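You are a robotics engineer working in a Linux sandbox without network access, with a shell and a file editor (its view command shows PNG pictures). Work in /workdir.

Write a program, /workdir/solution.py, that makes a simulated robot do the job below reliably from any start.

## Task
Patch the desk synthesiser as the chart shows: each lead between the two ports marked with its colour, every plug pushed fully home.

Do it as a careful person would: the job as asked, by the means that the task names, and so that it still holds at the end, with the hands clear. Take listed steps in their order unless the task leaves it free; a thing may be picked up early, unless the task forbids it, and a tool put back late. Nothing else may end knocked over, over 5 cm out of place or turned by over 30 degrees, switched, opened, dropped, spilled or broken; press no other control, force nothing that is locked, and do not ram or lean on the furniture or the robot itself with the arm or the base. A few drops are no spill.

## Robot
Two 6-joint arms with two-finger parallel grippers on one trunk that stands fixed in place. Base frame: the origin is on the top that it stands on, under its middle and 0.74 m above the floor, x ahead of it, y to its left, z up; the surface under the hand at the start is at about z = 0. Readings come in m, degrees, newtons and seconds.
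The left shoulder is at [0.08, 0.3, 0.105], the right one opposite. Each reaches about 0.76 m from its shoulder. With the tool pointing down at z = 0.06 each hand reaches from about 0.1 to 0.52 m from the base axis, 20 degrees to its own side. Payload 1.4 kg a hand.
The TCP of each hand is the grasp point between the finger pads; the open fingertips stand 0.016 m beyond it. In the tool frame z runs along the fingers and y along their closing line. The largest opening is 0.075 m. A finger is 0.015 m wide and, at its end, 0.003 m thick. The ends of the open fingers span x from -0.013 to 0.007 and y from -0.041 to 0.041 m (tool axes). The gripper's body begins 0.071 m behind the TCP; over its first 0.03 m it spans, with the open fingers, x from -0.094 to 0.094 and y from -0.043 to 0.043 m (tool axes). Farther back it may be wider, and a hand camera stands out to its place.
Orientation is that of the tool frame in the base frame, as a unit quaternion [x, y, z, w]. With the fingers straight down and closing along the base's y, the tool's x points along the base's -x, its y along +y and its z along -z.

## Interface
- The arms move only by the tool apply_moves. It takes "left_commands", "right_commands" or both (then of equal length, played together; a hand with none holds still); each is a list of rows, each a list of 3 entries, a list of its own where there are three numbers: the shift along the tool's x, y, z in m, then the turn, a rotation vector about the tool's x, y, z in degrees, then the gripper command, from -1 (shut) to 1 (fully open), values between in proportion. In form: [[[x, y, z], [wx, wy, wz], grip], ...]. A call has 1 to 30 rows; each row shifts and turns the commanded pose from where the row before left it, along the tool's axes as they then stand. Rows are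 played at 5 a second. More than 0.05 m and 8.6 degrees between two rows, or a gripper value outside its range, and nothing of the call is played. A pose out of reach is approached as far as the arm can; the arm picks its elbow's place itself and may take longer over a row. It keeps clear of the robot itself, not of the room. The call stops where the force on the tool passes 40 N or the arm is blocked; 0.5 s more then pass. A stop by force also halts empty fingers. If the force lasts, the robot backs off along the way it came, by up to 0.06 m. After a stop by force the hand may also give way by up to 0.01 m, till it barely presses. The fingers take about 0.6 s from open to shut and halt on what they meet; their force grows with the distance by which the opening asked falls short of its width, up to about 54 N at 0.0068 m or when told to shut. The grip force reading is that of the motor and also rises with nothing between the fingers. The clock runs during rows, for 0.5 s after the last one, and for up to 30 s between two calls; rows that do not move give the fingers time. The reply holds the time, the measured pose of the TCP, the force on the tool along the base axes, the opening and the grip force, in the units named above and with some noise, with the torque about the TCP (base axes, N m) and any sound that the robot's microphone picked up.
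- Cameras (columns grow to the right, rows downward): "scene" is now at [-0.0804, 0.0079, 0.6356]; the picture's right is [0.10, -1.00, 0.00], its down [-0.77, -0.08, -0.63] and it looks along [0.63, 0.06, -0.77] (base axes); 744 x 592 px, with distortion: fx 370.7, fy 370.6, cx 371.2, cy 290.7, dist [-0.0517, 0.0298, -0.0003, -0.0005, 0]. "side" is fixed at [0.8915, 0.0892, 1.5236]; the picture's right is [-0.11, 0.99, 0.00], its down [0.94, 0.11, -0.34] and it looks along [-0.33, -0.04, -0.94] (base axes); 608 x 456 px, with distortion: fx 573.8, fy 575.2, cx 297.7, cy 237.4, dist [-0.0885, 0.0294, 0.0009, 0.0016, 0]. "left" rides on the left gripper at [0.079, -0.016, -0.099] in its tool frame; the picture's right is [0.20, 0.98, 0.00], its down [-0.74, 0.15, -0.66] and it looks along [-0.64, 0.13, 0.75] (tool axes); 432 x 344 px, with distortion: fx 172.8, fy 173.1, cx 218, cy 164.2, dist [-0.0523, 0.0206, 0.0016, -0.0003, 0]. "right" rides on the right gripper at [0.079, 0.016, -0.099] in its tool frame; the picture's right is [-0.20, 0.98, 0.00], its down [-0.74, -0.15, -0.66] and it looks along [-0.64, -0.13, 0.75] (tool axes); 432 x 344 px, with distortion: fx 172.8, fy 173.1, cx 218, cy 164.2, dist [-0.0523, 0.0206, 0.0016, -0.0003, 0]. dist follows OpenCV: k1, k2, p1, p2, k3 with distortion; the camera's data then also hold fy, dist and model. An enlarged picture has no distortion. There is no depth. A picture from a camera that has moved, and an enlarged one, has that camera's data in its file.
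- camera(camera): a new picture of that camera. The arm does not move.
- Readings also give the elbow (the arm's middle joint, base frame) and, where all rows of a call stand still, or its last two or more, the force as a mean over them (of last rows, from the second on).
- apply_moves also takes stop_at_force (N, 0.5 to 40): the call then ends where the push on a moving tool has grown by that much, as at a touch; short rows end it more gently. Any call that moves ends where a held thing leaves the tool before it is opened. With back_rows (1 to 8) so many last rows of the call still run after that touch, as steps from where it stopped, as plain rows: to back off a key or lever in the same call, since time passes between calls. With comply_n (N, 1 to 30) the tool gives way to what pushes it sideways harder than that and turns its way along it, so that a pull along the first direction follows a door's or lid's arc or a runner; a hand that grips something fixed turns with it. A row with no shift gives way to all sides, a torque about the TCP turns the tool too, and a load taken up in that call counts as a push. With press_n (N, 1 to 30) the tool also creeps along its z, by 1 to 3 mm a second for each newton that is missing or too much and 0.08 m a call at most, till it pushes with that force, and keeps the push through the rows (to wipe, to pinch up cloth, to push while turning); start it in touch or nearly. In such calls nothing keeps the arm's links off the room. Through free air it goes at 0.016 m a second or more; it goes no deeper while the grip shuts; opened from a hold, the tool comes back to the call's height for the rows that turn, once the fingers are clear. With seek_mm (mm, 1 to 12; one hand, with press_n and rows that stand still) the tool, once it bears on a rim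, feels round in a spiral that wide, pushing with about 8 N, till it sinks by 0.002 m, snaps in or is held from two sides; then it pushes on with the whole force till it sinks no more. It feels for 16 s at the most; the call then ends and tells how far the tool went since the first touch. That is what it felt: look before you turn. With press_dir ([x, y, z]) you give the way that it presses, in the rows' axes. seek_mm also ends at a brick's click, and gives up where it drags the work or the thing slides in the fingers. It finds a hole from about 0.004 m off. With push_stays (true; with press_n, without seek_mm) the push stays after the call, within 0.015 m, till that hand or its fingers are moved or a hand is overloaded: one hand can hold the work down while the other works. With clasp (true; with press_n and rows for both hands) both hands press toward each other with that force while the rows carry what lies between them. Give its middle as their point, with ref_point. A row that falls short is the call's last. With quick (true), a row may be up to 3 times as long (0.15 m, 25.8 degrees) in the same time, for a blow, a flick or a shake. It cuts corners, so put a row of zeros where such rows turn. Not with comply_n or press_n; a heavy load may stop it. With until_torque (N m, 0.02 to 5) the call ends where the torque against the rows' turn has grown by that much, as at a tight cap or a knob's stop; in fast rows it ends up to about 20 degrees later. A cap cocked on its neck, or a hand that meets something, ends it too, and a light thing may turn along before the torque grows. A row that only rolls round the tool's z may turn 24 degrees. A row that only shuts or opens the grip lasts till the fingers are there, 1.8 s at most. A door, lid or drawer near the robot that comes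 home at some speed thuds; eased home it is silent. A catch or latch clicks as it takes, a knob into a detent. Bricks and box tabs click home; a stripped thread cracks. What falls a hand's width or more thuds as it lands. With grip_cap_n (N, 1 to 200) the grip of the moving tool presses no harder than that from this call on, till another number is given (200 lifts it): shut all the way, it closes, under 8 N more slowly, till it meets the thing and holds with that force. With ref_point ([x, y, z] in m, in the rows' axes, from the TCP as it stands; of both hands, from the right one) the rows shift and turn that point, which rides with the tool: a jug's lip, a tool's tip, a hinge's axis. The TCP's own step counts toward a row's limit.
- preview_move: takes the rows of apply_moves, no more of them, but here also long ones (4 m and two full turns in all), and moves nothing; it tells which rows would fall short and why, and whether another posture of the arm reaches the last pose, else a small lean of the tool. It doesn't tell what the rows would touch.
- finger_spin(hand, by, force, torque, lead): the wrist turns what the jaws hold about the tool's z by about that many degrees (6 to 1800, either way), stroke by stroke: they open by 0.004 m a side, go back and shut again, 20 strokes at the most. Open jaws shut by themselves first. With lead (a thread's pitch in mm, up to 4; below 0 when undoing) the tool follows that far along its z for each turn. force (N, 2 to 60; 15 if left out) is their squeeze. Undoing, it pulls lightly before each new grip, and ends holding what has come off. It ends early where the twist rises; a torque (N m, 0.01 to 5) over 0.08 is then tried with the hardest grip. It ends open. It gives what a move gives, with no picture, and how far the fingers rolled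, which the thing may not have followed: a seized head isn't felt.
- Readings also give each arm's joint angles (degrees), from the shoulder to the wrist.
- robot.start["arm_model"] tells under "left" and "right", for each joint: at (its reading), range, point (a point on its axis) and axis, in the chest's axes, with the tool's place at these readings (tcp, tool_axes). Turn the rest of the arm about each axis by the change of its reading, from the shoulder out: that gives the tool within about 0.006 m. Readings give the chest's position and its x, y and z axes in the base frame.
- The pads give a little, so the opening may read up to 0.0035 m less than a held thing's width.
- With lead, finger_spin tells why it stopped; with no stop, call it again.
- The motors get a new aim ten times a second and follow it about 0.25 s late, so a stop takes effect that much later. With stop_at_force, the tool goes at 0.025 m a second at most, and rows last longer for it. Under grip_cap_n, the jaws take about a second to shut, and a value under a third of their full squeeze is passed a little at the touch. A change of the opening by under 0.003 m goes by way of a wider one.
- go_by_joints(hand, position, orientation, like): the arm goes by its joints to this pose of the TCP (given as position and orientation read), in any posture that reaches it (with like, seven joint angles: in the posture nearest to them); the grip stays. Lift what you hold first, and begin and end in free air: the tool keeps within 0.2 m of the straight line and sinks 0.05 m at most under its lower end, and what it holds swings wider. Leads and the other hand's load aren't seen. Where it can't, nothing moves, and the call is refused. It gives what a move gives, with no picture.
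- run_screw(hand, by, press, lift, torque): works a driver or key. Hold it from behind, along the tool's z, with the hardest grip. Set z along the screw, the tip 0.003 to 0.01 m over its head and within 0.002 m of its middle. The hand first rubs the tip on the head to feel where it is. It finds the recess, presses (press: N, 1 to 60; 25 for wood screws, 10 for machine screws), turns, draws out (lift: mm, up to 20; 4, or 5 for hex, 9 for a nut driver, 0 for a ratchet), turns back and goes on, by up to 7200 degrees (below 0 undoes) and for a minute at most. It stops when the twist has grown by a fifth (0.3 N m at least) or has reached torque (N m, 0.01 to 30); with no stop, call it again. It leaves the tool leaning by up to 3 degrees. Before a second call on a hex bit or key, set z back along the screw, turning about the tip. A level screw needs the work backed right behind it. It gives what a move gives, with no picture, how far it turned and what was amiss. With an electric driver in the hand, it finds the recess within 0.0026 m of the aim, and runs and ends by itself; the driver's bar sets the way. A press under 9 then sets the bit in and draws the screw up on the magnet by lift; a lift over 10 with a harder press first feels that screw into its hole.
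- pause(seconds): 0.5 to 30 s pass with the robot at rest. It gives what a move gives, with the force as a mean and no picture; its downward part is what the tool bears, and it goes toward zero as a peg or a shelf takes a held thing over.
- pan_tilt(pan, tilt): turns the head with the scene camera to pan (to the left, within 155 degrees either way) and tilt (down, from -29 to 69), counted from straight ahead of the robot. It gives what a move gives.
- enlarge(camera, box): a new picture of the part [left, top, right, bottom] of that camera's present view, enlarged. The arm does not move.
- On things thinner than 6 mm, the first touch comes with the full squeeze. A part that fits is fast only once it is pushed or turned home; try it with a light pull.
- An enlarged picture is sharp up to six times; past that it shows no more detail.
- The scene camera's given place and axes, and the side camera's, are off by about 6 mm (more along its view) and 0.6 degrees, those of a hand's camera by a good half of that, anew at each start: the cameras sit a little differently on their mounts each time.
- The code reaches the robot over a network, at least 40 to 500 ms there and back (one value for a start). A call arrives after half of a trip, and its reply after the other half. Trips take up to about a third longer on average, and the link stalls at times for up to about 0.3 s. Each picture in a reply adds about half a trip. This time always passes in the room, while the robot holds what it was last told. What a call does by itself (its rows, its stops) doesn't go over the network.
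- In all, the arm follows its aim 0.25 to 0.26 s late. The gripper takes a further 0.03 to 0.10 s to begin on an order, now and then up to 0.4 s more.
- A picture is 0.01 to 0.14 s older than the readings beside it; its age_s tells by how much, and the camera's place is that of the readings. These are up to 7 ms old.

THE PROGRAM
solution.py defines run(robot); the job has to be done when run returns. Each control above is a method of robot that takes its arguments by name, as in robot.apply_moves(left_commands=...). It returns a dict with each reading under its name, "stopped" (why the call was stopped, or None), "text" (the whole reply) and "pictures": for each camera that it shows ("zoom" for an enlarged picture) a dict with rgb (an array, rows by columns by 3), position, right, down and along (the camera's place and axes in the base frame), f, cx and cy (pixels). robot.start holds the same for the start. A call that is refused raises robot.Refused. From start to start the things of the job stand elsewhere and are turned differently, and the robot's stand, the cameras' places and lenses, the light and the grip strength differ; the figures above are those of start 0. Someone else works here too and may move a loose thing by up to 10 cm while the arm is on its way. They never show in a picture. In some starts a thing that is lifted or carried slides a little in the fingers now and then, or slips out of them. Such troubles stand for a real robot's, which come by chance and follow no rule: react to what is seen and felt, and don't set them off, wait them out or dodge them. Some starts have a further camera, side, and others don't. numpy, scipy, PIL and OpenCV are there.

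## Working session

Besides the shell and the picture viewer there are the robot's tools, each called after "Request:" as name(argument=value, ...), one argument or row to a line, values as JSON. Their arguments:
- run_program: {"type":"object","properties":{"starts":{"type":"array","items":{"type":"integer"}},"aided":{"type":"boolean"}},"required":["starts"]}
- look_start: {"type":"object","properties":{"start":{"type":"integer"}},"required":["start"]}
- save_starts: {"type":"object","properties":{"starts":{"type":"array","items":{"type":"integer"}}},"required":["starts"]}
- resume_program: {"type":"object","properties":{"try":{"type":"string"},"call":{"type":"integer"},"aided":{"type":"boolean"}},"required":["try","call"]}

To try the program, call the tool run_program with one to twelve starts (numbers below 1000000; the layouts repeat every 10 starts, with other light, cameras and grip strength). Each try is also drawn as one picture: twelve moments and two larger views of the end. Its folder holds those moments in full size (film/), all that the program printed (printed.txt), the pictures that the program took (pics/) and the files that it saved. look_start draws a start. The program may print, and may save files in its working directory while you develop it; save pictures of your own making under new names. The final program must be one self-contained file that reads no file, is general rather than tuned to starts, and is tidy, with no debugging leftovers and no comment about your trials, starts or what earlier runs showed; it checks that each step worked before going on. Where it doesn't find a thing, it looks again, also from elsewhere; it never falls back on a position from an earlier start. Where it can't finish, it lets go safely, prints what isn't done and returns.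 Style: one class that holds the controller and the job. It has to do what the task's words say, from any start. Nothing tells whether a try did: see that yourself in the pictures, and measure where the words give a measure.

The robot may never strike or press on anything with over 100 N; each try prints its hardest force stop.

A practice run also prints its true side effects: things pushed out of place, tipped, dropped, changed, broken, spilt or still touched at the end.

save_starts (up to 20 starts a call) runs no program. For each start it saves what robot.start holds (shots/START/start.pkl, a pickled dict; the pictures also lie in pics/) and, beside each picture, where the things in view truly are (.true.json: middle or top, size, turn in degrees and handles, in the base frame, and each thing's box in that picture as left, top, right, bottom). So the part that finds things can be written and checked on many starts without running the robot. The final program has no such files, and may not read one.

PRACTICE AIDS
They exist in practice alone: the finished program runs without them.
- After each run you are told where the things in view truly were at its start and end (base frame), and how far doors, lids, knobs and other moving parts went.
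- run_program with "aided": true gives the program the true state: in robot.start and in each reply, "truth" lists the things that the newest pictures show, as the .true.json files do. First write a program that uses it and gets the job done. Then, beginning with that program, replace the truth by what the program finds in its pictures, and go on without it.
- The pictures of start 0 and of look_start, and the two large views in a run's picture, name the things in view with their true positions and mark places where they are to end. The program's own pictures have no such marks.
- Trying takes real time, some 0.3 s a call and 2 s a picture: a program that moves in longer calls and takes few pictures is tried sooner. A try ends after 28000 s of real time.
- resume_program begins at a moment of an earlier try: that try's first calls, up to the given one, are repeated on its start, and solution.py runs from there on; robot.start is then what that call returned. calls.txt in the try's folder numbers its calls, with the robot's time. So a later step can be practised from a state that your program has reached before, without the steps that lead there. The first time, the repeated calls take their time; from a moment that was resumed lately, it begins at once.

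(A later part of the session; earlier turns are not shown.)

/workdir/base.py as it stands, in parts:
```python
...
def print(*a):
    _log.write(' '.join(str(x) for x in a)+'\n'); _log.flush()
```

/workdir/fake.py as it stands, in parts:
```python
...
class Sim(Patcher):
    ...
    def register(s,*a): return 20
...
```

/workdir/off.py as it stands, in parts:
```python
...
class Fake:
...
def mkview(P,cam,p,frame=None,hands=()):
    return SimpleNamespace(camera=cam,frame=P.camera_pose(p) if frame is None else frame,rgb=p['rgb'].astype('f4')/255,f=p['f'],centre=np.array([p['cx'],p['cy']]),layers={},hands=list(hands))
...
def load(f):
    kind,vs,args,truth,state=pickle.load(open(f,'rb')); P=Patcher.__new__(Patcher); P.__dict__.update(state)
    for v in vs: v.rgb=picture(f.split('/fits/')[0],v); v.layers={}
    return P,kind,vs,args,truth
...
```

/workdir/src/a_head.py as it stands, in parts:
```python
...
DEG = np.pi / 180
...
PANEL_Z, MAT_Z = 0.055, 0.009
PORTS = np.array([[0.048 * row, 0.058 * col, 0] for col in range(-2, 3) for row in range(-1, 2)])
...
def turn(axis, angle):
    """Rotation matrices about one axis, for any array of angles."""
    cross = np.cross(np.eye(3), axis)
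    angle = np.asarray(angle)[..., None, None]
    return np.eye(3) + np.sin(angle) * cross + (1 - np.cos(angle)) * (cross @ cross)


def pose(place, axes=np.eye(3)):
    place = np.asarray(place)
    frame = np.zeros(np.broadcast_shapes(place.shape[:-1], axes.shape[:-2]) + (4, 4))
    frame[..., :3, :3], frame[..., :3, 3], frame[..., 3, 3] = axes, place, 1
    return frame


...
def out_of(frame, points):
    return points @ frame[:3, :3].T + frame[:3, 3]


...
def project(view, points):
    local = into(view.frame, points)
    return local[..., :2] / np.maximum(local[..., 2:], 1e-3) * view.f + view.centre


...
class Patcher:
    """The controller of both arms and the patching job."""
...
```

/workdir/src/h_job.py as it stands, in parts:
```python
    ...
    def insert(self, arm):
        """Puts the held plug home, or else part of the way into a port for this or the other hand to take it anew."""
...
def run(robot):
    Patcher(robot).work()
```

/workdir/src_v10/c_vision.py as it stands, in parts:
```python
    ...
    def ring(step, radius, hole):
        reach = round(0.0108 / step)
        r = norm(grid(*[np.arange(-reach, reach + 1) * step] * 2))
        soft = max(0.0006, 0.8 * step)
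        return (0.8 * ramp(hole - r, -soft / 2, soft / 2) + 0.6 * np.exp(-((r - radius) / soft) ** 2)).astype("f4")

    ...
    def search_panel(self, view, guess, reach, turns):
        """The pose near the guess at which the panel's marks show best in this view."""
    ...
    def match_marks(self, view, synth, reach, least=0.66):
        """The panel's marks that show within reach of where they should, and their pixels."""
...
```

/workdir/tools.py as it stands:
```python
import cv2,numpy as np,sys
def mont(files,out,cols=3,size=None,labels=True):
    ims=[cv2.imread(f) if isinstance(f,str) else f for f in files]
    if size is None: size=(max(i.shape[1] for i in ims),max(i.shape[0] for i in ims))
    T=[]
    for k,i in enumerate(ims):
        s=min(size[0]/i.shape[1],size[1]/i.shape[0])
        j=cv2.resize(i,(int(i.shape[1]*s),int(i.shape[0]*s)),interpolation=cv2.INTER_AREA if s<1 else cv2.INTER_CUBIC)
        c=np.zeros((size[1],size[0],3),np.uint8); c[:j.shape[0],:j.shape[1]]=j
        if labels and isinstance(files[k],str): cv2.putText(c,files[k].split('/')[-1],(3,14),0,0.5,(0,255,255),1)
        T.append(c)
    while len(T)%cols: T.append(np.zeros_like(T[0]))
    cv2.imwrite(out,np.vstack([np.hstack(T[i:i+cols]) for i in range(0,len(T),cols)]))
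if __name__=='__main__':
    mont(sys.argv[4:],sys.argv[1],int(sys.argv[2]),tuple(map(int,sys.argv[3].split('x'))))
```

Request:
run_program(
  starts=[3010,48211,9152,610343,27784,355,81296,14407,902638,56119,7069,240877],
)

```text
start 3010: the program ran to its end; ended at 1479 s after 1156 calls; force stops 0; side effects: none; picture: runs/041_start3010/film.png
truly, at the start (base frame, m): green synthesiser lead middle [0.339, -0.416, 0.003]; green patch plug middle [0.451, -0.425, 0.007], turned 63.0 degrees; green patch plug middle [0.435, -0.47, 0.007], turned -102.0 degrees; red synthesiser lead middle [0.518, -0.301, 0.012]; red patch plug middle [0.494, -0.192, 0.016], turned 136.0 degrees; red patch plug middle [0.542, -0.192, 0.016], turned 34.0 degrees; yellow synthesiser lead middle [0.398, -0.301, 0.012]; yellow patch plug middle [0.374, -0.192, 0.016], turned 134.0 degrees; yellow patch plug middle [0.422, -0.192, 0.016], turned 49.0 degrees; blue synthesiser lead middle [0.518, 0.341, 0.012]; blue patch plug middle [0.542, 0.232, 0.016], turned -33.0 degrees; blue patch plug middle [0.494, 0.232, 0.016], turned -132.0 degrees; white synthesiser lead middle [0.208, 0.456, 0.003]; white patch plug middle [0.283, 0.539, 0.007], turned 102.0 degrees; white patch plug middle [0.311, 0.5, 0.007], turned -30.0 degrees; orange synthesiser lead middle [0.398, 0.341, 0.012]
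truly, at the end (base frame, m): green synthesiser lead middle [0.384, -0.082, 0.124]; green patch plug middle [0.451, -0.096, 0.059], turned -166.0 degrees; green patch plug middle [0.403, -0.038, 0.059], turned 85.0 degrees; red synthesiser lead middle [0.47, 0.028, 0.148]; red patch plug middle [0.499, -0.038, 0.059], turned 81.0 degrees; red patch plug middle [0.403, 0.02, 0.059], turned 78.0 degrees; yellow synthesiser lead middle [0.479, 0.079, 0.148]; yellow patch plug middle [0.499, 0.02, 0.059], turned 64.0 degrees; yellow patch plug middle [0.403, 0.078, 0.059], turned 37.0 degrees; blue synthesiser lead middle [0.409, 0.106, 0.085]; blue patch plug middle [0.451, 0.136, 0.059], turned -65.0 degrees; blue patch plug middle [0.451, 0.078, 0.059], turned -19.0 degrees; white synthesiser lead middle [0.438, 0.081, 0.138]; white patch plug middle [0.451, 0.02, 0.059], turned -46.0 degrees; white patch plug middle [0.499, 0.136, 0.059], turned 164.0 degrees; orange synthesiser lead middle [0.437, 0.012, 0.115]
All leads are patched.

start 48211: the program ran to its end; ended at 1606 s after 1144 calls; force stops 0; side effects: none; picture: runs/041_start48211/film.png
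truly, at the start (base frame, m): green synthesiser lead middle [0.344, -0.442, 0.003]; green patch plug middle [0.454, -0.455, 0.007], turned 47.0 degrees; green patch plug middle [0.439, -0.501, 0.007], turned -85.0 degrees; red synthesiser lead middle [0.522, -0.288, 0.012]; red patch plug middle [0.498, -0.179, 0.016], turned 155.0 degrees; red patch plug middle [0.546, -0.179, 0.016], turned 25.0 degrees; yellow synthesiser lead middle [0.402, -0.288, 0.012]; yellow patch plug middle [0.378, -0.178, 0.016], turned 148.0 degrees; yellow patch plug middle [0.426, -0.178, 0.016], turned 32.0 degrees; blue synthesiser lead middle [0.523, 0.355, 0.012]; blue patch plug middle [0.547, 0.245, 0.016], turned -25.0 degrees; blue patch plug middle [0.499, 0.245, 0.016], turned -149.0 degrees; white synthesiser lead middle [0.342, 0.575, 0.003]; white patch plug middle [0.449, 0.543, 0.007], turned 38.0 degrees; white patch plug middle [0.426, 0.501, 0.007], turned -95.0 degrees; orange synthesiser lead middle [0.403, 0.355, 0.012]
truly, at the end (base frame, m): green synthesiser lead middle [0.47, -0.022, 0.093]; green patch plug middle [0.407, -0.025, 0.059], turned 73.0 degrees; green patch plug middle [0.455, -0.083, 0.059], turned -142.0 degrees; red synthesiser lead middle [0.479, 0.056, 0.112]; red patch plug middle [0.503, -0.025, 0.059], turned 94.0 degrees; red patch plug middle [0.407, 0.033, 0.059], turned 76.0 degrees; yellow synthesiser lead middle [0.499, 0.09, 0.104]; yellow patch plug middle [0.503, 0.033, 0.059], turned 43.0 degrees; yellow patch plug middle [0.408, 0.092, 0.059], turned 45.0 degrees; blue synthesiser lead middle [0.504, 0.109, 0.083]; blue patch plug middle [0.456, 0.091, 0.059], turned -27.0 degrees; blue patch plug middle [0.456, 0.149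, 0.059], turned -66.0 degrees; white synthesiser lead middle [0.526, 0.062, 0.121]; white patch plug middle [0.455, 0.033, 0.059], turned -93.0 degrees; white patch plug middle [0.504, 0.149, 0.059], turned -84.0 degrees; orange synthesiser lead middle [0.472, 0.037, 0.129]
All leads are patched.

start 9152: the program ran to its end; ended at 1267 s after 1082 calls; force stops 0; side effects: none; picture: runs/041_start9152/film.png
truly, at the start (base frame, m): green synthesiser lead middle [0.222, -0.467, 0.003]; green patch plug middle [0.334, -0.466, 0.007], turned 54.0 degrees; green patch plug middle [0.324, -0.513, 0.007], turned -78.0 degrees; red synthesiser lead middle [0.518, -0.301, 0.012]; red patch plug middle [0.494, -0.192, 0.016], turned 155.0 degrees; red patch plug middle [0.542, -0.192, 0.016], turned 25.0 degrees; yellow synthesiser lead middle [0.398, -0.301, 0.012]; yellow patch plug middle [0.374, -0.192, 0.016], turned 148.0 degrees; yellow patch plug middle [0.422, -0.192, 0.016], turned 32.0 degrees; blue synthesiser lead middle [0.518, 0.341, 0.012]; blue patch plug middle [0.542, 0.232, 0.016], turned -24.0 degrees; blue patch plug middle [0.494, 0.232, 0.016], turned -149.0 degrees; white synthesiser lead middle [0.29, 0.57, 0.003]; white patch plug middle [0.401, 0.562, 0.007], turned 50.0 degrees; white patch plug middle [0.388, 0.516, 0.007], turned -82.0 degrees; orange synthesiser lead middle [0.398, 0.341, 0.012]
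truly, at the end (base frame, m): green synthesiser lead middle [0.39, -0.09, 0.093]; green patch plug middle [0.451, -0.096, 0.059], turned -161.0 degrees; green patch plug middle [0.402, -0.038, 0.059], turned 72.0 degrees; red synthesiser lead middle [0.472, 0.035, 0.139]; red patch plug middle [0.498, -0.038, 0.059], turned 80.0 degrees; red patch plug middle [0.402, 0.02, 0.059], turned 80.0 degrees; yellow synthesiser lead middle [0.475, 0.062, 0.156]; yellow patch plug middle [0.499, 0.02, 0.059], turned 56.0 degrees; yellow patch plug middle [0.403, 0.078, 0.059], turned 52.0 degrees; blue synthesiser lead middle [0.468, 0.09, 0.157]; blue patch plug middle [0.45, 0.078, 0.059], turned -38.0 degrees; blue patch plug middle [0.451, 0.136, 0.059], turned -70.0 degrees; white synthesiser lead middle [0.436, 0.077, 0.134]; white patch plug middle [0.499, 0.136, 0.059], turned -86.0 degrees; white patch plug middle [0.451, 0.02, 0.059], turned -11.0 degrees; orange synthesiser lead middle [0.457, 0.026, 0.136]
All leads are patched.

start 610343: the program ran to its end; ended at 1732 s after 1163 calls; force stops 0; side effects: none; picture: runs/041_start610343/film.png
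truly, at the start (base frame, m): green synthesiser lead middle [0.221, -0.539, 0.003]; green patch plug middle [0.299, -0.46, 0.007], turned 100.0 degrees; green patch plug middle [0.325, -0.5, 0.007], turned -32.0 degrees; red synthesiser lead middle [0.518, -0.301, 0.012]; red patch plug middle [0.494, -0.192, 0.016], turned 155.0 degrees; red patch plug middle [0.542, -0.192, 0.016], turned 25.0 degrees; yellow synthesiser lead middle [0.398, -0.301, 0.012]; yellow patch plug middle [0.374, -0.192, 0.016], turned 148.0 degrees; yellow patch plug middle [0.422, -0.192, 0.016], turned 32.0 degrees; blue synthesiser lead middle [0.518, 0.341, 0.012]; blue patch plug middle [0.542, 0.232, 0.016], turned -24.0 degrees; blue patch plug middle [0.494, 0.232, 0.016], turned -149.0 degrees; white synthesiser lead middle [0.095, 0.46, 0.003]; white patch plug middle [0.194, 0.514, 0.007], turned 82.0 degrees; orange synthesiser lead middle [0.398, 0.341, 0.012]; orange patch plug middle [0.422, 0.232, 0.016], turned -32.0 degrees
truly, at the end (base frame, m): green synthesiser lead middle [0.39, -0.091, 0.097]; green patch plug middle [0.403, -0.038, 0.059], turned 38.0 degrees; green patch plug middle [0.451, -0.096, 0.059], turned 90.0 degrees; red synthesiser lead middle [0.46, 0.019, 0.131]; red patch plug middle [0.499, -0.038, 0.059], turned 83.0 degrees; red patch plug middle [0.403, 0.02, 0.059], turned 76.0 degrees; yellow synthesiser lead middle [0.484, 0.079, 0.142]; yellow patch plug middle [0.499, 0.02, 0.059], turned 64.0 degrees; yellow patch plug middle [0.403, 0.078, 0.059], turned 40.0 degrees; blue synthesiser lead middle [0.501, 0.094, 0.093]; blue patch plug middle [0.451, 0.078, 0.059], turned -33.0 degrees; blue patch plug middle [0.451, 0.136, 0.059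], turned -69.0 degrees; white synthesiser lead middle [0.443, 0.07, 0.138]; white patch plug middle [0.451, 0.02, 0.059], turned -35.0 degrees; white patch plug middle [0.499, 0.136, 0.059], turned 160.0 degrees; orange synthesiser lead middle [0.467, 0.026, 0.133]
All leads are patched.

start 27784: the program ran to its end; ended at 1465 s after 1119 calls; force stops 0; side effects: none; picture: runs/041_start27784/film.png
truly, at the start (base frame, m): green synthesiser lead middle [0.163, -0.514, 0.003]; green patch plug middle [0.258, -0.456, 0.007], turned 86.0 degrees; green patch plug middle [0.274, -0.501, 0.007], turned -46.0 degrees; red synthesiser lead middle [0.518, -0.301, 0.012]; red patch plug middle [0.494, -0.192, 0.016], turned 155.0 degrees; red patch plug middle [0.542, -0.192, 0.016], turned 25.0 degrees; yellow synthesiser lead middle [0.398, -0.301, 0.012]; yellow patch plug middle [0.374, -0.192, 0.016], turned 148.0 degrees; yellow patch plug middle [0.422, -0.192, 0.016], turned 32.0 degrees; blue synthesiser lead middle [0.518, 0.341, 0.012]; blue patch plug middle [0.542, 0.232, 0.016], turned -24.0 degrees; blue patch plug middle [0.494, 0.232, 0.016], turned -149.0 degrees; white synthesiser lead middle [0.291, 0.515, 0.003]; white patch plug middle [0.402, 0.505, 0.007], turned 49.0 degrees; white patch plug middle [0.388, 0.459, 0.007], turned -84.0 degrees; orange synthesiser lead middle [0.398, 0.341, 0.012]
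truly, at the end (base frame, m): green synthesiser lead middle [0.394, -0.091, 0.091]; green patch plug middle [0.403, -0.038, 0.059], turned 47.0 degrees; green patch plug middle [0.451, -0.096, 0.059], turned 86.0 degrees; red synthesiser lead middle [0.475, 0.029, 0.144]; red patch plug middle [0.499, -0.038, 0.059], turned 93.0 degrees; red patch plug middle [0.403, 0.02, 0.059], turned 77.0 degrees; yellow synthesiser lead middle [0.476, 0.064, 0.155]; yellow patch plug middle [0.499, 0.02, 0.059], turned 56.0 degrees; yellow patch plug middle [0.403, 0.078, 0.059], turned 56.0 degrees; blue synthesiser lead middle [0.466, 0.091, 0.16]; blue patch plug middle [0.451, 0.078, 0.059], turned -36.0 degrees; blue patch plug middle [0.451, 0.136, 0.059], turned -66.0 degrees; white synthesiser lead middle [0.44, 0.078, 0.137]; white patch plug middle [0.451, 0.02, 0.059], turned -42.0 degrees; white patch plug middle [0.499, 0.136, 0.059], turned 166.0 degrees; orange synthesiser lead middle [0.456, 0.023, 0.137]
Setback: the hanging red plug does not keep still.
All leads are patched.

start 355: the program ran to its end; ended at 1620 s after 1263 calls; force stops 0; side effects: none; picture: runs/041_start355/film.png
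truly, at the start (base frame, m): green synthesiser lead middle [0.14, -0.508, 0.003]; green patch plug middle [0.247, -0.541, 0.007], turned 37.0 degrees; green patch plug middle [0.223, -0.583, 0.007], turned -95.0 degrees; red synthesiser lead middle [0.518, -0.401, 0.012]; red patch plug middle [0.494, -0.292, 0.016], turned 155.0 degrees; red patch plug middle [0.542, -0.292, 0.016], turned 25.0 degrees; yellow synthesiser lead middle [0.398, -0.401, 0.012]; yellow patch plug middle [0.374, -0.292, 0.016], turned 148.0 degrees; yellow patch plug middle [0.422, -0.292, 0.016], turned 32.0 degrees; blue synthesiser lead middle [0.518, 0.241, 0.012]; blue patch plug middle [0.542, 0.132, 0.016], turned -24.0 degrees; blue patch plug middle [0.494, 0.132, 0.016], turned -149.0 degrees; white synthesiser lead middle [0.306, 0.388, 0.003]; white patch plug middle [0.416, 0.404, 0.007], turned 63.0 degrees; white patch plug middle [0.413, 0.356, 0.007], turned -70.0 degrees; orange synthesiser lead middle [0.398, 0.241, 0.012]
truly, at the end (base frame, m): green synthesiser lead middle [0.396, -0.176, 0.105]; green patch plug middle [0.451, -0.196, 0.059], turned -172.0 degrees; green patch plug middle [0.403, -0.138, 0.059], turned 83.0 degrees; red synthesiser lead middle [0.478, -0.074, 0.145]; red patch plug middle [0.499, -0.138, 0.059], turned 73.0 degrees; red patch plug middle [0.403, -0.08, 0.059], turned 44.0 degrees; yellow synthesiser lead middle [0.476, -0.028, 0.154]; yellow patch plug middle [0.499, -0.08, 0.059], turned 47.0 degrees; yellow patch plug middle [0.403, -0.022, 0.059], turned 51.0 degrees; blue synthesiser lead middle [0.491, -0.022, 0.116]; blue patch plug middle [0.451, -0.022, 0.059], turned -62.0 degrees; blue patch plug middle [0.451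, 0.036, 0.059], turned -89.0 degrees; white synthesiser lead middle [0.438, -0.021, 0.133]; white patch plug middle [0.451, -0.08, 0.059], turned -39.0 degrees; white patch plug middle [0.499, 0.036, 0.059], turned 145.0 degrees; orange synthesiser lead middle [0.458, -0.078, 0.136]
All leads are patched.

start 81296: the program ran to its end; ended at 1422 s after 1028 calls; force stops 0; side effects: none; picture: runs/041_start81296/film.png
truly, at the start (base frame, m): green synthesiser lead middle [0.288, -0.491, 0.003]; green patch plug middle [0.377, -0.423, 0.007], turned 91.0 degrees; green patch plug middle [0.397, -0.467, 0.007], turned -41.0 degrees; red synthesiser lead middle [0.518, -0.301, 0.012]; red patch plug middle [0.494, -0.192, 0.016], turned 155.0 degrees; red patch plug middle [0.542, -0.192, 0.016], turned 25.0 degrees; yellow synthesiser lead middle [0.398, -0.301, 0.012]; yellow patch plug middle [0.374, -0.192, 0.016], turned 148.0 degrees; yellow patch plug middle [0.422, -0.192, 0.016], turned 32.0 degrees; blue synthesiser lead middle [0.518, 0.341, 0.012]; blue patch plug middle [0.542, 0.232, 0.016], turned -24.0 degrees; blue patch plug middle [0.494, 0.232, 0.016], turned -149.0 degrees; white synthesiser lead middle [0.167, 0.545, 0.003]; white patch plug middle [0.276, 0.523, 0.007], turned 43.0 degrees; white patch plug middle [0.257, 0.479, 0.007], turned -90.0 degrees; orange synthesiser lead middle [0.398, 0.341, 0.012]
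truly, at the end (base frame, m): green synthesiser lead middle [0.398, -0.066, 0.08]; green patch plug middle [0.403, -0.038, 0.059], turned 83.0 degrees; green patch plug middle [0.451, -0.096, 0.059], turned 85.0 degrees; red synthesiser lead middle [0.471, 0.037, 0.136]; red patch plug middle [0.499, -0.038, 0.059], turned 78.0 degrees; red patch plug middle [0.403, 0.02, 0.059], turned 82.0 degrees; yellow synthesiser lead middle [0.478, 0.07, 0.153]; yellow patch plug middle [0.499, 0.02, 0.059], turned 55.0 degrees; yellow patch plug middle [0.403, 0.078, 0.059], turned 61.0 degrees; blue synthesiser lead middle [0.41, 0.105, 0.086]; blue patch plug middle [0.451, 0.136, 0.059], turned -51.0 degrees; blue patch plug middle [0.451, 0.078, 0.059], turned -34.0 degrees; white synthesiser lead middle [0.439, 0.075, 0.133]; white patch plug middle [0.499, 0.136, 0.059], turned -84.0 degrees; white patch plug middle [0.451, 0.02, 0.059], turned -4.0 degrees; orange synthesiser lead middle [0.461, 0.025, 0.135]
All leads are patched.

start 14407: the program ran to its end; ended at 1425 s after 1198 calls; force stops 0; side effects: none; picture: runs/041_start14407/film.png
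truly, at the start (base frame, m): green synthesiser lead middle [0.321, -0.559, 0.003]; green patch plug middle [0.393, -0.474, 0.007], turned 123.0 degrees; green patch plug middle [0.422, -0.512, 0.007], turned 122.0 degrees; red synthesiser lead middle [0.518, -0.301, 0.012]; red patch plug middle [0.494, -0.192, 0.016], turned 155.0 degrees; red patch plug middle [0.542, -0.192, 0.016], turned 25.0 degrees; yellow synthesiser lead middle [0.398, -0.301, 0.012]; yellow patch plug middle [0.374, -0.192, 0.016], turned 148.0 degrees; yellow patch plug middle [0.422, -0.192, 0.016], turned 32.0 degrees; blue synthesiser lead middle [0.518, 0.341, 0.012]; blue patch plug middle [0.542, 0.232, 0.016], turned -24.0 degrees; blue patch plug middle [0.494, 0.232, 0.016], turned -149.0 degrees; white synthesiser lead middle [0.33, 0.541, 0.003]; white patch plug middle [0.442, 0.538, 0.007], turned 53.0 degrees; white patch plug middle [0.431, 0.491, 0.007], turned -79.0 degrees; orange synthesiser lead middle [0.398, 0.341, 0.012]
truly, at the end (base frame, m): green synthesiser lead middle [0.448, -0.019, 0.118]; green patch plug middle [0.451, -0.096, 0.059], turned 84.0 degrees; green patch plug middle [0.403, -0.038, 0.059], turned 70.0 degrees; red synthesiser lead middle [0.475, 0.03, 0.142]; red patch plug middle [0.499, -0.038, 0.059], turned 78.0 degrees; red patch plug middle [0.403, 0.02, 0.059], turned 89.0 degrees; yellow synthesiser lead middle [0.477, 0.064, 0.154]; yellow patch plug middle [0.499, 0.02, 0.059], turned 55.0 degrees; yellow patch plug middle [0.403, 0.078, 0.059], turned 45.0 degrees; blue synthesiser lead middle [0.47, 0.092, 0.159]; blue patch plug middle [0.451, 0.078, 0.059], turned -41.0 degrees; blue patch plug middle [0.451, 0.136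, 0.059], turned -69.0 degrees; white synthesiser lead middle [0.436, 0.082, 0.132]; white patch plug middle [0.451, 0.02, 0.059], turned -44.0 degrees; white patch plug middle [0.499, 0.136, 0.059], turned 167.0 degrees; orange synthesiser lead middle [0.457, 0.022, 0.136]
Setback: the red plug is not between the fingers.
All leads are patched.

start 902638: the program ran to its end; ended at 1339 s after 1195 calls; force stops 0; side effects: none; picture: runs/041_start902638/film.png
truly, at the start (base frame, m): green synthesiser lead middle [0.251, -0.436, 0.003]; green patch plug middle [0.363, -0.441, 0.007], turned 51.0 degrees; green patch plug middle [0.35, -0.488, 0.007], turned -81.0 degrees; red synthesiser lead middle [0.518, -0.301, 0.012]; red patch plug middle [0.494, -0.192, 0.016], turned 155.0 degrees; red patch plug middle [0.542, -0.192, 0.016], turned 25.0 degrees; yellow synthesiser lead middle [0.398, -0.301, 0.012]; yellow patch plug middle [0.374, -0.192, 0.016], turned 148.0 degrees; yellow patch plug middle [0.422, -0.192, 0.016], turned 32.0 degrees; blue synthesiser lead middle [0.518, 0.341, 0.012]; blue patch plug middle [0.542, 0.232, 0.016], turned -24.0 degrees; blue patch plug middle [0.494, 0.232, 0.016], turned -149.0 degrees; white synthesiser lead middle [0.307, 0.547, 0.003]; white patch plug middle [0.418, 0.537, 0.007], turned 49.0 degrees; white patch plug middle [0.403, 0.491, 0.007], turned -83.0 degrees; orange synthesiser lead middle [0.398, 0.341, 0.012]
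truly, at the end (base frame, m): green synthesiser lead middle [0.401, -0.068, 0.12]; green patch plug middle [0.451, -0.096, 0.059], turned -156.0 degrees; green patch plug middle [0.403, -0.038, 0.059], turned 99.0 degrees; red synthesiser lead middle [0.472, 0.035, 0.139]; red patch plug middle [0.499, -0.038, 0.059], turned 82.0 degrees; red patch plug middle [0.403, 0.02, 0.059], turned 83.0 degrees; yellow synthesiser lead middle [0.476, 0.065, 0.155]; yellow patch plug middle [0.499, 0.02, 0.059], turned 60.0 degrees; yellow patch plug middle [0.403, 0.078, 0.059], turned 45.0 degrees; blue synthesiser lead middle [0.465, 0.091, 0.158]; blue patch plug middle [0.451, 0.078, 0.059], turned -38.0 degrees; blue patch plug middle [0.451, 0.136, 0.059], turned -61.0 degrees; white synthesiser lead middle [0.439, 0.075, 0.135]; white patch plug middle [0.499, 0.136, 0.059], turned -86.0 degrees; white patch plug middle [0.451, 0.02, 0.059], turned -6.0 degrees; orange synthesiser lead middle [0.457, 0.025, 0.136]
All leads are patched.

start 56119: the program ran to its end; ended at 1707 s after 1111 calls; force stops 0; side effects: none; picture: runs/041_start56119/film.png
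truly, at the start (base frame, m): green synthesiser lead middle [0.348, -0.496, 0.003]; green patch plug middle [0.443, -0.437, 0.007], turned 86.0 degrees; green patch plug middle [0.459, -0.482, 0.007], turned -46.0 degrees; red synthesiser lead middle [0.518, -0.301, 0.012]; red patch plug middle [0.494, -0.192, 0.016], turned 155.0 degrees; red patch plug middle [0.542, -0.192, 0.016], turned 25.0 degrees; yellow synthesiser lead middle [0.398, -0.301, 0.012]; yellow patch plug middle [0.374, -0.192, 0.016], turned 148.0 degrees; yellow patch plug middle [0.422, -0.192, 0.016], turned 32.0 degrees; blue synthesiser lead middle [0.518, 0.341, 0.012]; blue patch plug middle [0.542, 0.232, 0.016], turned -24.0 degrees; blue patch plug middle [0.494, 0.232, 0.016], turned -149.0 degrees; white synthesiser lead middle [0.142, 0.507, 0.003]; white patch plug middle [0.253, 0.497, 0.007], turned 49.0 degrees; white patch plug middle [0.239, 0.452, 0.007], turned -83.0 degrees; orange synthesiser lead middle [0.398, 0.341, 0.012]
truly, at the end (base frame, m): green synthesiser lead middle [0.385, -0.085, 0.105]; green patch plug middle [0.451, -0.096, 0.059], turned -161.0 degrees; green patch plug middle [0.403, -0.038, 0.059], turned 82.0 degrees; red synthesiser lead middle [0.474, 0.036, 0.135]; red patch plug middle [0.499, -0.038, 0.059], turned 90.0 degrees; red patch plug middle [0.403, 0.02, 0.059], turned 78.0 degrees; yellow synthesiser lead middle [0.481, 0.075, 0.147]; yellow patch plug middle [0.499, 0.02, 0.059], turned 58.0 degrees; yellow patch plug middle [0.403, 0.078, 0.059], turned 50.0 degrees; blue synthesiser lead middle [0.409, 0.105, 0.087]; blue patch plug middle [0.451, 0.136, 0.059], turned -69.0 degrees; blue patch plug middle [0.451, 0.078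, 0.059], turned -17.0 degrees; white synthesiser lead middle [0.441, 0.074, 0.138]; white patch plug middle [0.499, 0.136, 0.059], turned -82.0 degrees; white patch plug middle [0.451, 0.02, 0.059], turned -5.0 degrees; orange synthesiser lead middle [0.463, 0.027, 0.134]
Setback: the hanging red plug does not keep still.
All leads are patched.

start 7069: the program ran to its end; ended at 17 s after 18 calls; force stops 0; side effects: none; picture: runs/041_start7069/film.png
truly, at the start (base frame, m): green synthesiser lead middle [0.348, -0.496, 0.003]; green patch plug middle [0.443, -0.437, 0.007], turned 86.0 degrees; green patch plug middle [0.459, -0.482, 0.007], turned -46.0 degrees; red synthesiser lead middle [0.518, -0.301, 0.012]; red patch plug middle [0.494, -0.192, 0.016], turned 155.0 degrees; red patch plug middle [0.542, -0.192, 0.016], turned 25.0 degrees; yellow synthesiser lead middle [0.398, -0.301, 0.012]; yellow patch plug middle [0.374, -0.192, 0.016], turned 148.0 degrees; yellow patch plug middle [0.422, -0.192, 0.016], turned 32.0 degrees; blue synthesiser lead middle [0.518, 0.341, 0.012]; blue patch plug middle [0.542, 0.232, 0.016], turned -24.0 degrees; blue patch plug middle [0.494, 0.232, 0.016], turned -149.0 degrees; white synthesiser lead middle [0.142, 0.507, 0.003]; white patch plug middle [0.253, 0.497, 0.007], turned 49.0 degrees; white patch plug middle [0.239, 0.452, 0.007], turned -83.0 degrees; orange synthesiser lead middle [0.398, 0.341, 0.012]
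truly, at the end (base frame, m): green synthesiser lead middle [0.348, -0.496, 0.003]; green patch plug middle [0.443, -0.437, 0.007], turned 86.0 degrees; green patch plug middle [0.459, -0.482, 0.007], turned -46.0 degrees; red synthesiser lead middle [0.518, -0.301, 0.012]; red patch plug middle [0.494, -0.192, 0.016], turned 155.0 degrees; red patch plug middle [0.542, -0.192, 0.016], turned 25.0 degrees; yellow synthesiser lead middle [0.398, -0.301, 0.012]; yellow patch plug middle [0.374, -0.192, 0.016], turned 148.0 degrees; yellow patch plug middle [0.422, -0.192, 0.016], turned 32.0 degrees; blue synthesiser lead middle [0.518, 0.341, 0.012]; blue patch plug middle [0.542, 0.232, 0.016], turned -24.0 degrees; blue patch plug middle [0.494, 0.232, 0.016], turned -149.0 degrees; white synthesiser lead middle [0.142, 0.507, 0.003]; white patch plug middle [0.253, 0.497, 0.007], turned 49.0 degrees; white patch plug middle [0.239, 0.452, 0.007], turned -83.0 degrees; orange synthesiser lead middle [0.398, 0.341, 0.012]
Setback: the synthesiser was not found.
Not patched: red, orange, yellow, green, blue, white.

start 240877: the program ran to its end; ended at 1319 s after 1037 calls; force stops 0; side effects: none; picture: runs/041_start240877/film.png
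truly, at the start (base frame, m): green synthesiser lead middle [0.321, -0.559, 0.003]; green patch plug middle [0.393, -0.474, 0.007], turned 123.0 degrees; green patch plug middle [0.422, -0.512, 0.007], turned 122.0 degrees; red synthesiser lead middle [0.518, -0.301, 0.012]; red patch plug middle [0.494, -0.192, 0.016], turned 155.0 degrees; red patch plug middle [0.542, -0.192, 0.016], turned 25.0 degrees; yellow synthesiser lead middle [0.398, -0.301, 0.012]; yellow patch plug middle [0.374, -0.192, 0.016], turned 148.0 degrees; yellow patch plug middle [0.422, -0.192, 0.016], turned 32.0 degrees; blue synthesiser lead middle [0.518, 0.341, 0.012]; blue patch plug middle [0.542, 0.232, 0.016], turned -24.0 degrees; blue patch plug middle [0.494, 0.232, 0.016], turned -149.0 degrees; white synthesiser lead middle [0.33, 0.541, 0.003]; white patch plug middle [0.442, 0.538, 0.007], turned 53.0 degrees; white patch plug middle [0.431, 0.491, 0.007], turned -79.0 degrees; orange synthesiser lead middle [0.398, 0.341, 0.012]
truly, at the end (base frame, m): green synthesiser lead middle [0.439, -0.019, 0.118]; green patch plug middle [0.451, -0.096, 0.059], turned 76.0 degrees; green patch plug middle [0.403, -0.038, 0.059], turned 80.0 degrees; red synthesiser lead middle [0.47, 0.03, 0.146]; red patch plug middle [0.499, -0.038, 0.059], turned 85.0 degrees; red patch plug middle [0.403, 0.02, 0.059], turned 77.0 degrees; yellow synthesiser lead middle [0.477, 0.067, 0.153]; yellow patch plug middle [0.499, 0.02, 0.059], turned 64.0 degrees; yellow patch plug middle [0.403, 0.078, 0.059], turned 41.0 degrees; blue synthesiser lead middle [0.466, 0.095, 0.162]; blue patch plug middle [0.451, 0.078, 0.059], turned -49.0 degrees; blue patch plug middle [0.451, 0.136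, 0.059], turned -68.0 degrees; white synthesiser lead middle [0.442, 0.084, 0.141]; white patch plug middle [0.451, 0.02, 0.059], turned -51.0 degrees; white patch plug middle [0.499, 0.136, 0.059], turned 169.0 degrees; orange synthesiser lead middle [0.442, 0.015, 0.124]
All leads are patched.
```

```bash
cd /workdir; cp solution.py solution_v11.txt; cat runs/041_start7069/calls.txt | awk '{printf "%s:%s ", $1,$4} END{print ""}'; ls runs/041_start7069/pics | grep png | tr '\n' ' '; python3 tools.py tmp/o.png 4 380x300 $(ls runs/041_start7069/pics/*.png | grep -v "left\|right" | head -12); sed -n '/    # Cameras/,/def watch_loops/p' solution.py
```

```text
1:pan_tilt 2:camera 3:enlarge 4:enlarge 5:pan_tilt 6:camera 7:enlarge 8:enlarge 9:pan_tilt 10:camera 11:enlarge 12:enlarge 13:pan_tilt 14:camera 15:enlarge 16:enlarge 17:apply_moves 18:apply_moves 
000_left.png 000_right.png 000_scene.png 000_side.png 002_scene.png 003_zoom.png 004_zoom.png 006_scene.png 007_zoom.png 008_zoom.png 010_scene.png 011_zoom.png 012_zoom.png 014_scene.png 015_zoom.png 016_zoom.png     # Cameras

    @staticmethod
    def camera_pose(picture):
        axes = np.array([picture["right"], picture["down"], picture["along"]]).T
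        return pose(picture["position"], Rotation.from_matrix(axes).as_matrix())

    def camera_frame(self, camera):
        if camera == "scene":
            return self.scene_fix @ self.camera_pose(self.lenses["scene"])
        arm = self.arms[camera]
        return self.tool(arm) @ arm.mount @ twist(arm.errors[12:])

    def look(self, camera, targets, margin=0.02):
        """An enlarged view of one or more places, as far as the camera takes them in."""
        lens, frame = self.lenses[camera], self.camera_frame(camera)
        whole = SimpleNamespace(frame=frame, f=lens["f"], centre=[lens["cx"], lens["cy"]])
        full = np.array(lens["rgb"].shape[1::-1])
        rim = np.reshape(targets, (-1, 1, 3)) + margin * np.r_[frame[:3, :2].T, -frame[:3, :2].T]
        rim = np.clip(project(whole, rim.reshape(-1, 3)), 0, full)
        half = full / 2 * np.clip((np.ptp(rim, axis=0) / full).max(), 1 / 7, 1)
        middle = np.clip((rim.min(0) + rim.max(0)) / 2, half, full - half)
        box = np.r_[middle - half, middle + half].round().astype(int).tolist()
        picture = self.robot.enlarge(camera=camera, box=box)["pictures"]["zoom"]
        return SimpleNamespace(camera=camera, frame=frame, rgb=picture["rgb"].astype(np.float32) / self.whites[camera],
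                               f=picture["f"], centre=np.array([picture["cx"], picture["cy"]]), layers={},
                               hands=[(arm, self.tool(arm), self.opening(arm)) for arm in self.arms.values()])

    def balance(self, view):
        """Learns a camera's colour cast from the panel, whose pale columns add up to grey."""
        pale = sample(view, view.rgb, out_of(self.synth, PORTS + 0.018 * Y))
        cast = pale[pale.min(1) >= 0.6 * pale.min(1).max()].mean(0)
        self.whites[view.camera] *= cast / cast.mean()

    # Panel and chart

    @staticmethod
    def ink(view, frame, middle, half, step):
        """A face-on map of the dark print round a point of a plane."""
        xs, ys = (np.arange(-round(h / step), round(h / step) + 1) * step for h in half)
        points = out_of(frame, grid(xs, ys, [0])[:, :, 0] + middle)
        shown = in_picture(view, points)
        grey = sample(view, view.rgb, points).mean(-1)
        paper = cv2.morphologyEx(grey, cv2.MORPH_CLOSE, np.ones((int(0.011 / step) | 1,) * 2))
        return (paper - grey) / (paper + 0.08) * shown

    @staticmethod
    def ring(step, radius, hole):
        reach = round(0.0108 / step)
        r = norm(grid(*[np.arange(-reach, reach + 1) * step] * 2))
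        soft = max(0.0006, 0.8 * step)
        return (0.8 * ramp(hole - r, -soft / 2, soft / 2) + 0.6 * np.exp(-((r - radius) / soft) ** 2)).astype("f4")

    @staticmethod
    def best_shift(responses, spots, step):
        """Where a pattern of spots meets the most response, each in its map: mean and shift."""
        total = sum(np.roll(response, -(spot[:2] / step).round().astype(int), (0, 1))
                    for response, spot in zip(responses, spots)) / len(spots)
        index = np.unravel_index(total.argmax(), total.shape)
        return total.max(), np.append((index - (np.array(total.shape) - 1) / 2) * step, 0)

    @staticmethod
    def widened(response):
        return cv2.GaussianBlur(cv2.dilate(np.maximum(response, 0) ** 2, np.ones((7, 7))), (0, 0), 1.5)

    def search_panel(self, view, guess, reach, turns):
        """The pose near the guess at which the panel's marks show best in this view."""
        ink, responses = self.ink(view, guess, 0, (reach + 0.09, reach + 0.14), 0.0008), []
        for _, pattern in self.marks:
            pattern = cv2.GaussianBlur(pattern, (3, 3), 0)[::2, ::2]
            padded = np.pad(ink, [(size // 2, (size - 1) // 2) for size in pattern.shape])
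            responses.append(self.widened(cv2.matchTemplate(padded, pattern, cv2.TM_CCOEFF_NORMED)))
        spots = np.array([middle for middle, _ in self.marks])
        fits = [(*self.best_shift(responses, spots @ turn(Z, yaw).T, 0.0008), yaw) for yaw in turns]
        _, shift, yaw = max(fits, key=lambda fit: fit[0])
        return guess @ pose(shift, turn(Z, yaw))

    def match_marks(self, view, synth, reach, least=0.66):
        """The panel's marks that show within reach of where they should, and their pixels."""
        step, found, pixels = 0.0004, [], []
        for middle, pattern in self.marks:
            half = (np.array(pattern.shape) // 2) * step
            if not in_picture(view, out_of(synth, middle + grid([-1, 1], [-1, 1], [0]) * [*half, 0] * 0.7)).all():
                continue
            match = cv2.matchTemplate(self.ink(view, synth, middle, half + reach, step), pattern, cv2.TM_CCOEFF_NORMED)
            i, j = np.unravel_index(match.argmax(), match.shape)
            if match[i, j] < least or not (0 < i < len(match) - 1 and 0 < j < match.shape[1] - 1):
                continue
            fine = [(a - c) / min(2 * (a - 2 * b + c), -1e-9)
                    for a, b, c in (match[i - 1:i + 2, j], match[i, j - 1:j + 2])]
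            shift = (np.add((i, j), fine) - (np.array(match.shape) - 1) / 2) * step
            found.append(middle)
            pixels.append(project(view, out_of(synth, middle + [*shift, 0])))
        return np.reshape(found, (-1, 3)), np.reshape(pixels, (-1, 2))

    def register(self, view, slack=0.003):
        """Corrects the view's pose by the marks on the panel; returns how many of them agree."""
        first, motion = view.frame, np.zeros(6)
        spread = np.repeat([slack, 3 * slack], 3)

        def misses(motion):
            view.frame = first @ twist(motion * spread)
            return np.r_[(project(view, out_of(self.synth, found)) - pixels).ravel() / 0.4, motion]

        for reach in (0.011 + slack, 0.003):
            found, pixels = self.match_marks(view, self.synth, reach)
            for loss in ("soft_l1", "cauchy"):
                motion = least_squares(misses, motion, loss=loss, f_scale=1.5, max_nfev=40).x
            agreeing = (norm(misses(motion)[:-6].reshape(-1, 2)) < 3).sum()
        if agreeing < 2:
            view.frame = first
        return agreeing

    def find_panel(self):
        """Finds the synthesiser, corrects the head camera by it and learns its lettering."""
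        ahead = pose([0.43, 0, PANEL_Z])
        for pan, tilt in ((0, 55), (-20, 50), (20, 50), (0, 40)):
            self.reading = self.robot.pan_tilt(pan=pan, tilt=tilt)
            self.lenses["scene"] = self.robot.camera(camera="scene")["pictures"]["scene"]
            view = self.look("scene", ahead[:3, 3], 0.28)
            self.marks = [(port, self.ring(0.0004, 0.0081, 0.0038)) for port in PORTS]
            self.synth = self.mat = self.search_panel(view, ahead, 0.2, np.arange(-40, 41, 2) * DEG)
            view = self.look("scene", self.synth[:3, 3], 0.13)
            if self.follow_panel(view, self.synth) and self.register(view) >= 12:
                self.scene_fix = view.frame @ np.linalg.inv(self.camera_pose(self.lenses["scene"]))
                for label in np.r_[PORTS + 0.0175 * X, PORTS[::3] - 0.027 * X]:
                    self.marks.append((label, self.ink(view, self.synth, label, (0.0072, 0.018), 0.0004)))
                self.mat = self.synth
                return self.balance(view)
        raise Setback("the synthesiser was not found")

    def follow_panel(self, view, guess):
        """Slides and turns the synthesiser's pose on the desk till it fits a head camera view."""
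        found, pixels = self.match_marks(view, guess, 0.008)
        if len(found) < 5:
            return False

        def moved(slide):
            return guess @ pose([*slide[:2], 0], turn(Z, slide[2]))

        fit = least_squares(lambda slide: (project(view, out_of(moved(slide), found)) - pixels).ravel(),
                            np.zeros(3), loss="soft_l1")
        if np.median(abs(fit.fun)) > 4:
            return False
        self.synth = moved(fit.x)
        return True

    def track_panel(self):
        """Checks where the synthesiser stands now; returns the view."""
        view = self.look("scene", self.synth[:3, 3], 0.13)
        if not self.follow_panel(view, self.synth):
            guess = self.search_panel(self.look("scene", self.synth[:3, 3], 0.25),
                                      self.synth, 0.13, np.arange(-30, 31, 2) * DEG)
            view = self.look("scene", guess[:3, 3], 0.13)
            if not self.follow_panel(view, guess):
                raise Setback("the synthesiser's ports do not show")
        for plug in self.plugs:
            if plug.port is not None:
                plug.point = np.append(self.hole(plug.port)[:2], plug.point[2])
        return view

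    def panel_moved(self, least=0.003):
        """Whether the synthesiser has left the place where it was last seen."""
        before = out_of(self.synth, PORTS)
        try:
            self.track_panel()
        except Setback:
            return True
        return norm(out_of(self.synth, PORTS) - before).max() > least

    def watch_loops(self, view):
```

View /workdir/tmp/o.png

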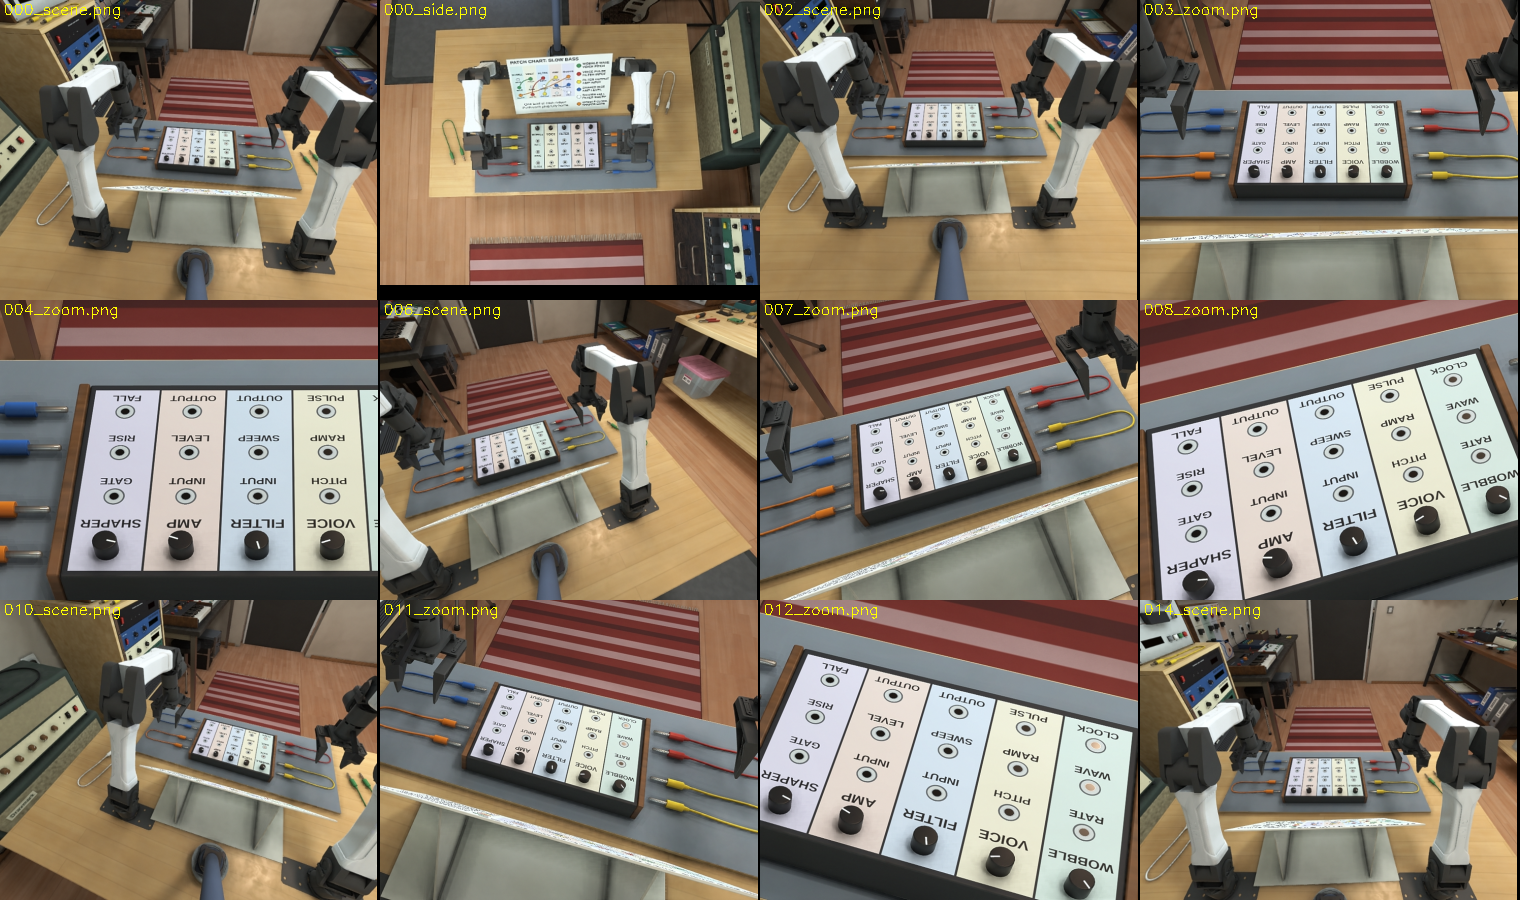

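```bash
cd /workdir; cat > tmp/f1.py <<'E'
import sys; sys.path.insert(0,'/workdir')
from off import *
f=Fake(0); f.Refused=KeyError
def V(P,run,n):
    j=json.load(open(f'{run}/pics/{n:03d}_zoom.json')); j['rgb']=cv2.imread(f'{run}/pics/{n:03d}_zoom.png')[...,::-1]
    return mkview(P,'scene',j)
def one(run,n):
    P=Patcher(f); ahead=pose([0.43,0,PANEL_Z])
    P.marks=[(port,P.ring(0.0004,0.0081,0.0038)) for port in PORTS]
    P.synth=P.search_panel(V(P,run,n),ahead,0.2,np.arange(-40,41,2)*DEG); s0=P.synth
    v=V(P,run,n+1); found,pix=P.match_marks(v,s0,0.008)
    mv=lambda s: s0@pose([*s[:2],0],turn(Z,s[2]))
    fit=least_squares(lambda s:(project(v,out_of(mv(s),found))-pix).ravel(),np.zeros(3),loss='soft_l1')
    P.synth=mv(fit.x); f0=v.frame; r=P.register(v)
    fo,px=P.match_marks(v,P.synth,0.004); res=project(v,out_of(P.synth,fo))-px
    d=np.linalg.inv(f0)@v.frame
    print(run[14:],n,'search',s0[:2,3].round(3),'%.0f'%(s0[1,0]/DEG),'n',len(found),'med %.1f'%np.median(abs(fit.fun)),'reg',r,'rms %.2f'%res.std(),(1000*d[:3,3]).round(),(Rotation.from_matrix(d[:3,:3]).as_rotvec()/DEG).round(1),'synth',P.synth[:2,3].round(3))
for n in (3,7,11,15): one('runs/041_start7069',n)
for r in sorted(glob.glob('runs/04[01]_*')): one(r,3)
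E
python3 tmp/f1.py
```

```text
7069 3 search [0.485 0.076] 0 n 12 med 4.9 reg 12 rms 0.05 [  3. -22.  29.] [-1.2 -0.3 -0.1] synth [0.484 0.075]
7069 7 search [0.48  0.014] 0 n 15 med 4.4 reg 15 rms 0.03 [ -2. -17.  29.] [-1.2 -0.5 -0.2] synth [0.479 0.014]
7069 11 search [0.484 0.02 ] 0 n 14 med 4.8 reg 14 rms 0.04 [  7. -18.  30.] [-1.2  0.   0.3] synth [0.483 0.018]
7069 15 search [0.48  0.016] 0 n 15 med 4.7 reg 15 rms 0.05 [  3. -13.  31.] [-1.2 -0.2  0.1] synth [0.479 0.016]
1484 3 search [0.451 0.016] 0 n 15 med 0.3 reg 15 rms 0.05 [ 2. -3. -7.] [-0.3 -0.1 -0. ] synth [0.45  0.015]
20771 3 search [0.452 0.037] 0 n 15 med 0.7 reg 15 rms 0.05 [-7.  2. -6.] [0.1 0.6 0. ] synth [0.451 0.036]
25062 3 search [0.461 0.012] 0 n 15 med 0.7 reg 15 rms 0.04 [ 1. -5.  2.] [-0.3 -0.1  0. ] synth [0.46  0.012]
3876 3 search [0.455 0.024] 0 n 15 med 0.9 reg 15 rms 0.03 [ 2. -1.  8.] [ 0.  -0.2 -0. ] synth [0.454 0.024]
4120 3 search [0.457 0.018] 0 n 15 med 0.5 reg 15 rms 0.05 [ 4. -4.  2.] [-0.2 -0.3  0. ] synth [0.456 0.018]
512347 3 search [0.45  0.022] 0 n 15 med 0.3 reg 15 rms 0.04 [ 4.  0. -3.] [-0.  -0.3  0. ] synth [0.449 0.022]
64837 3 search [0.445 0.035] 0 n 15 med 0.7 reg 15 rms 0.03 [ 1. -1. -8.] [-0.1 -0.1  0. ] synth [0.444 0.034]
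66205 3 search [ 0.458 -0.092] 0 n 11 med 1.5 reg 11 rms 0.04 [ 1.  1. 19.] [0.3 0.  0.1] synth [ 0.457 -0.092]
730459 3 search [0.446 0.024] 0 n 15 med 0.2 reg 15 rms 0.04 [-3.  1.  0.] [ 0.1  0.2 -0. ] synth [0.445 0.023]
7731 3 search [0.465 0.023] 0 n 15 med 0.9 reg 15 rms 0.05 [ 5. -6.  5.] [-0.4 -0.4 -0. ] synth [0.465 0.022]
8098 3 search [0.445 0.022] 0 n 15 med 1.7 reg 15 rms 0.04 [ -5.   1. -16.] [-0.1  0.4  0. ] synth [0.445 0.021]
90313 3 search [0.447 0.031] -2 n 15 med 1.1 reg 15 rms 0.04 [-20.   1.  12.] [0.2 1.4 0.1] synth [0.446 0.03 ]
14407 3 search [0.456 0.024] -2 n 15 med 0.6 reg 15 rms 0.06 [-11.  -5.  -3.] [-0.4  0.8 -0. ] synth [0.456 0.023]
240877 3 search [0.454 0.014] 0 n 15 med 0.2 reg 15 rms 0.05 [ 3. -4. -2.] [-0.3 -0.2  0. ] synth [0.454 0.014]
27784 3 search [0.453 0.026] 0 n 15 med 0.3 reg 15 rms 0.03 [ 2. -2.  2.] [-0.1 -0.1  0. ] synth [0.452 0.026]
3010 3 search [0.437 0.027] 0 n 15 med 2.4 reg 15 rms 0.03 [ -0.   1. -23.] [-0.1  0.1  0. ] synth [0.436 0.026]
355 3 search [ 0.44  -0.078] 0 n 12 med 0.2 reg 12 rms 0.06 [-1.  3. -0.] [ 0.3  0.1 -0. ] synth [ 0.44  -0.079]
48211 3 search [0.472 0.044] 0 n 15 med 1.6 reg 15 rms 0.04 [-10.  -6.  10.] [-0.3  0.7  0. ] synth [0.471 0.043]
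56119 3 search [0.456 0.032] 0 n 15 med 0.4 reg 15 rms 0.04 [-9. -1.  0.] [-0.   0.6 -0. ] synth [0.455 0.031]
610343 3 search [0.47 0.03] 0 n 15 med 3.1 reg 15 rms 0.04 [-10. -13.  19.] [-0.7  0.7  0. ] synth [0.469 0.029]
7069 3 search [0.485 0.076] 0 n 12 med 4.9 reg 12 rms 0.05 [  3. -22.  29.] [-1.2 -0.3 -0.1] synth [0.484 0.075]
81296 3 search [0.462 0.008] 0 n 15 med 1.4 reg 15 rms 0.04 [ 1. -4.  9.] [-0.2 -0.1 -0. ] synth [0.461 0.008]
902638 3 search [0.444 0.018] 0 n 15 med 1.8 reg 15 rms 0.04 [ -0.   8. -10.] [0.5 0.  0. ] synth [0.443 0.017]
9152 3 search [0.465 0.026] 0 n 15 med 0.2 reg 15 rms 0.06 [-5. -4. -6.] [-0.4  0.4  0. ] synth [0.464 0.026]
```

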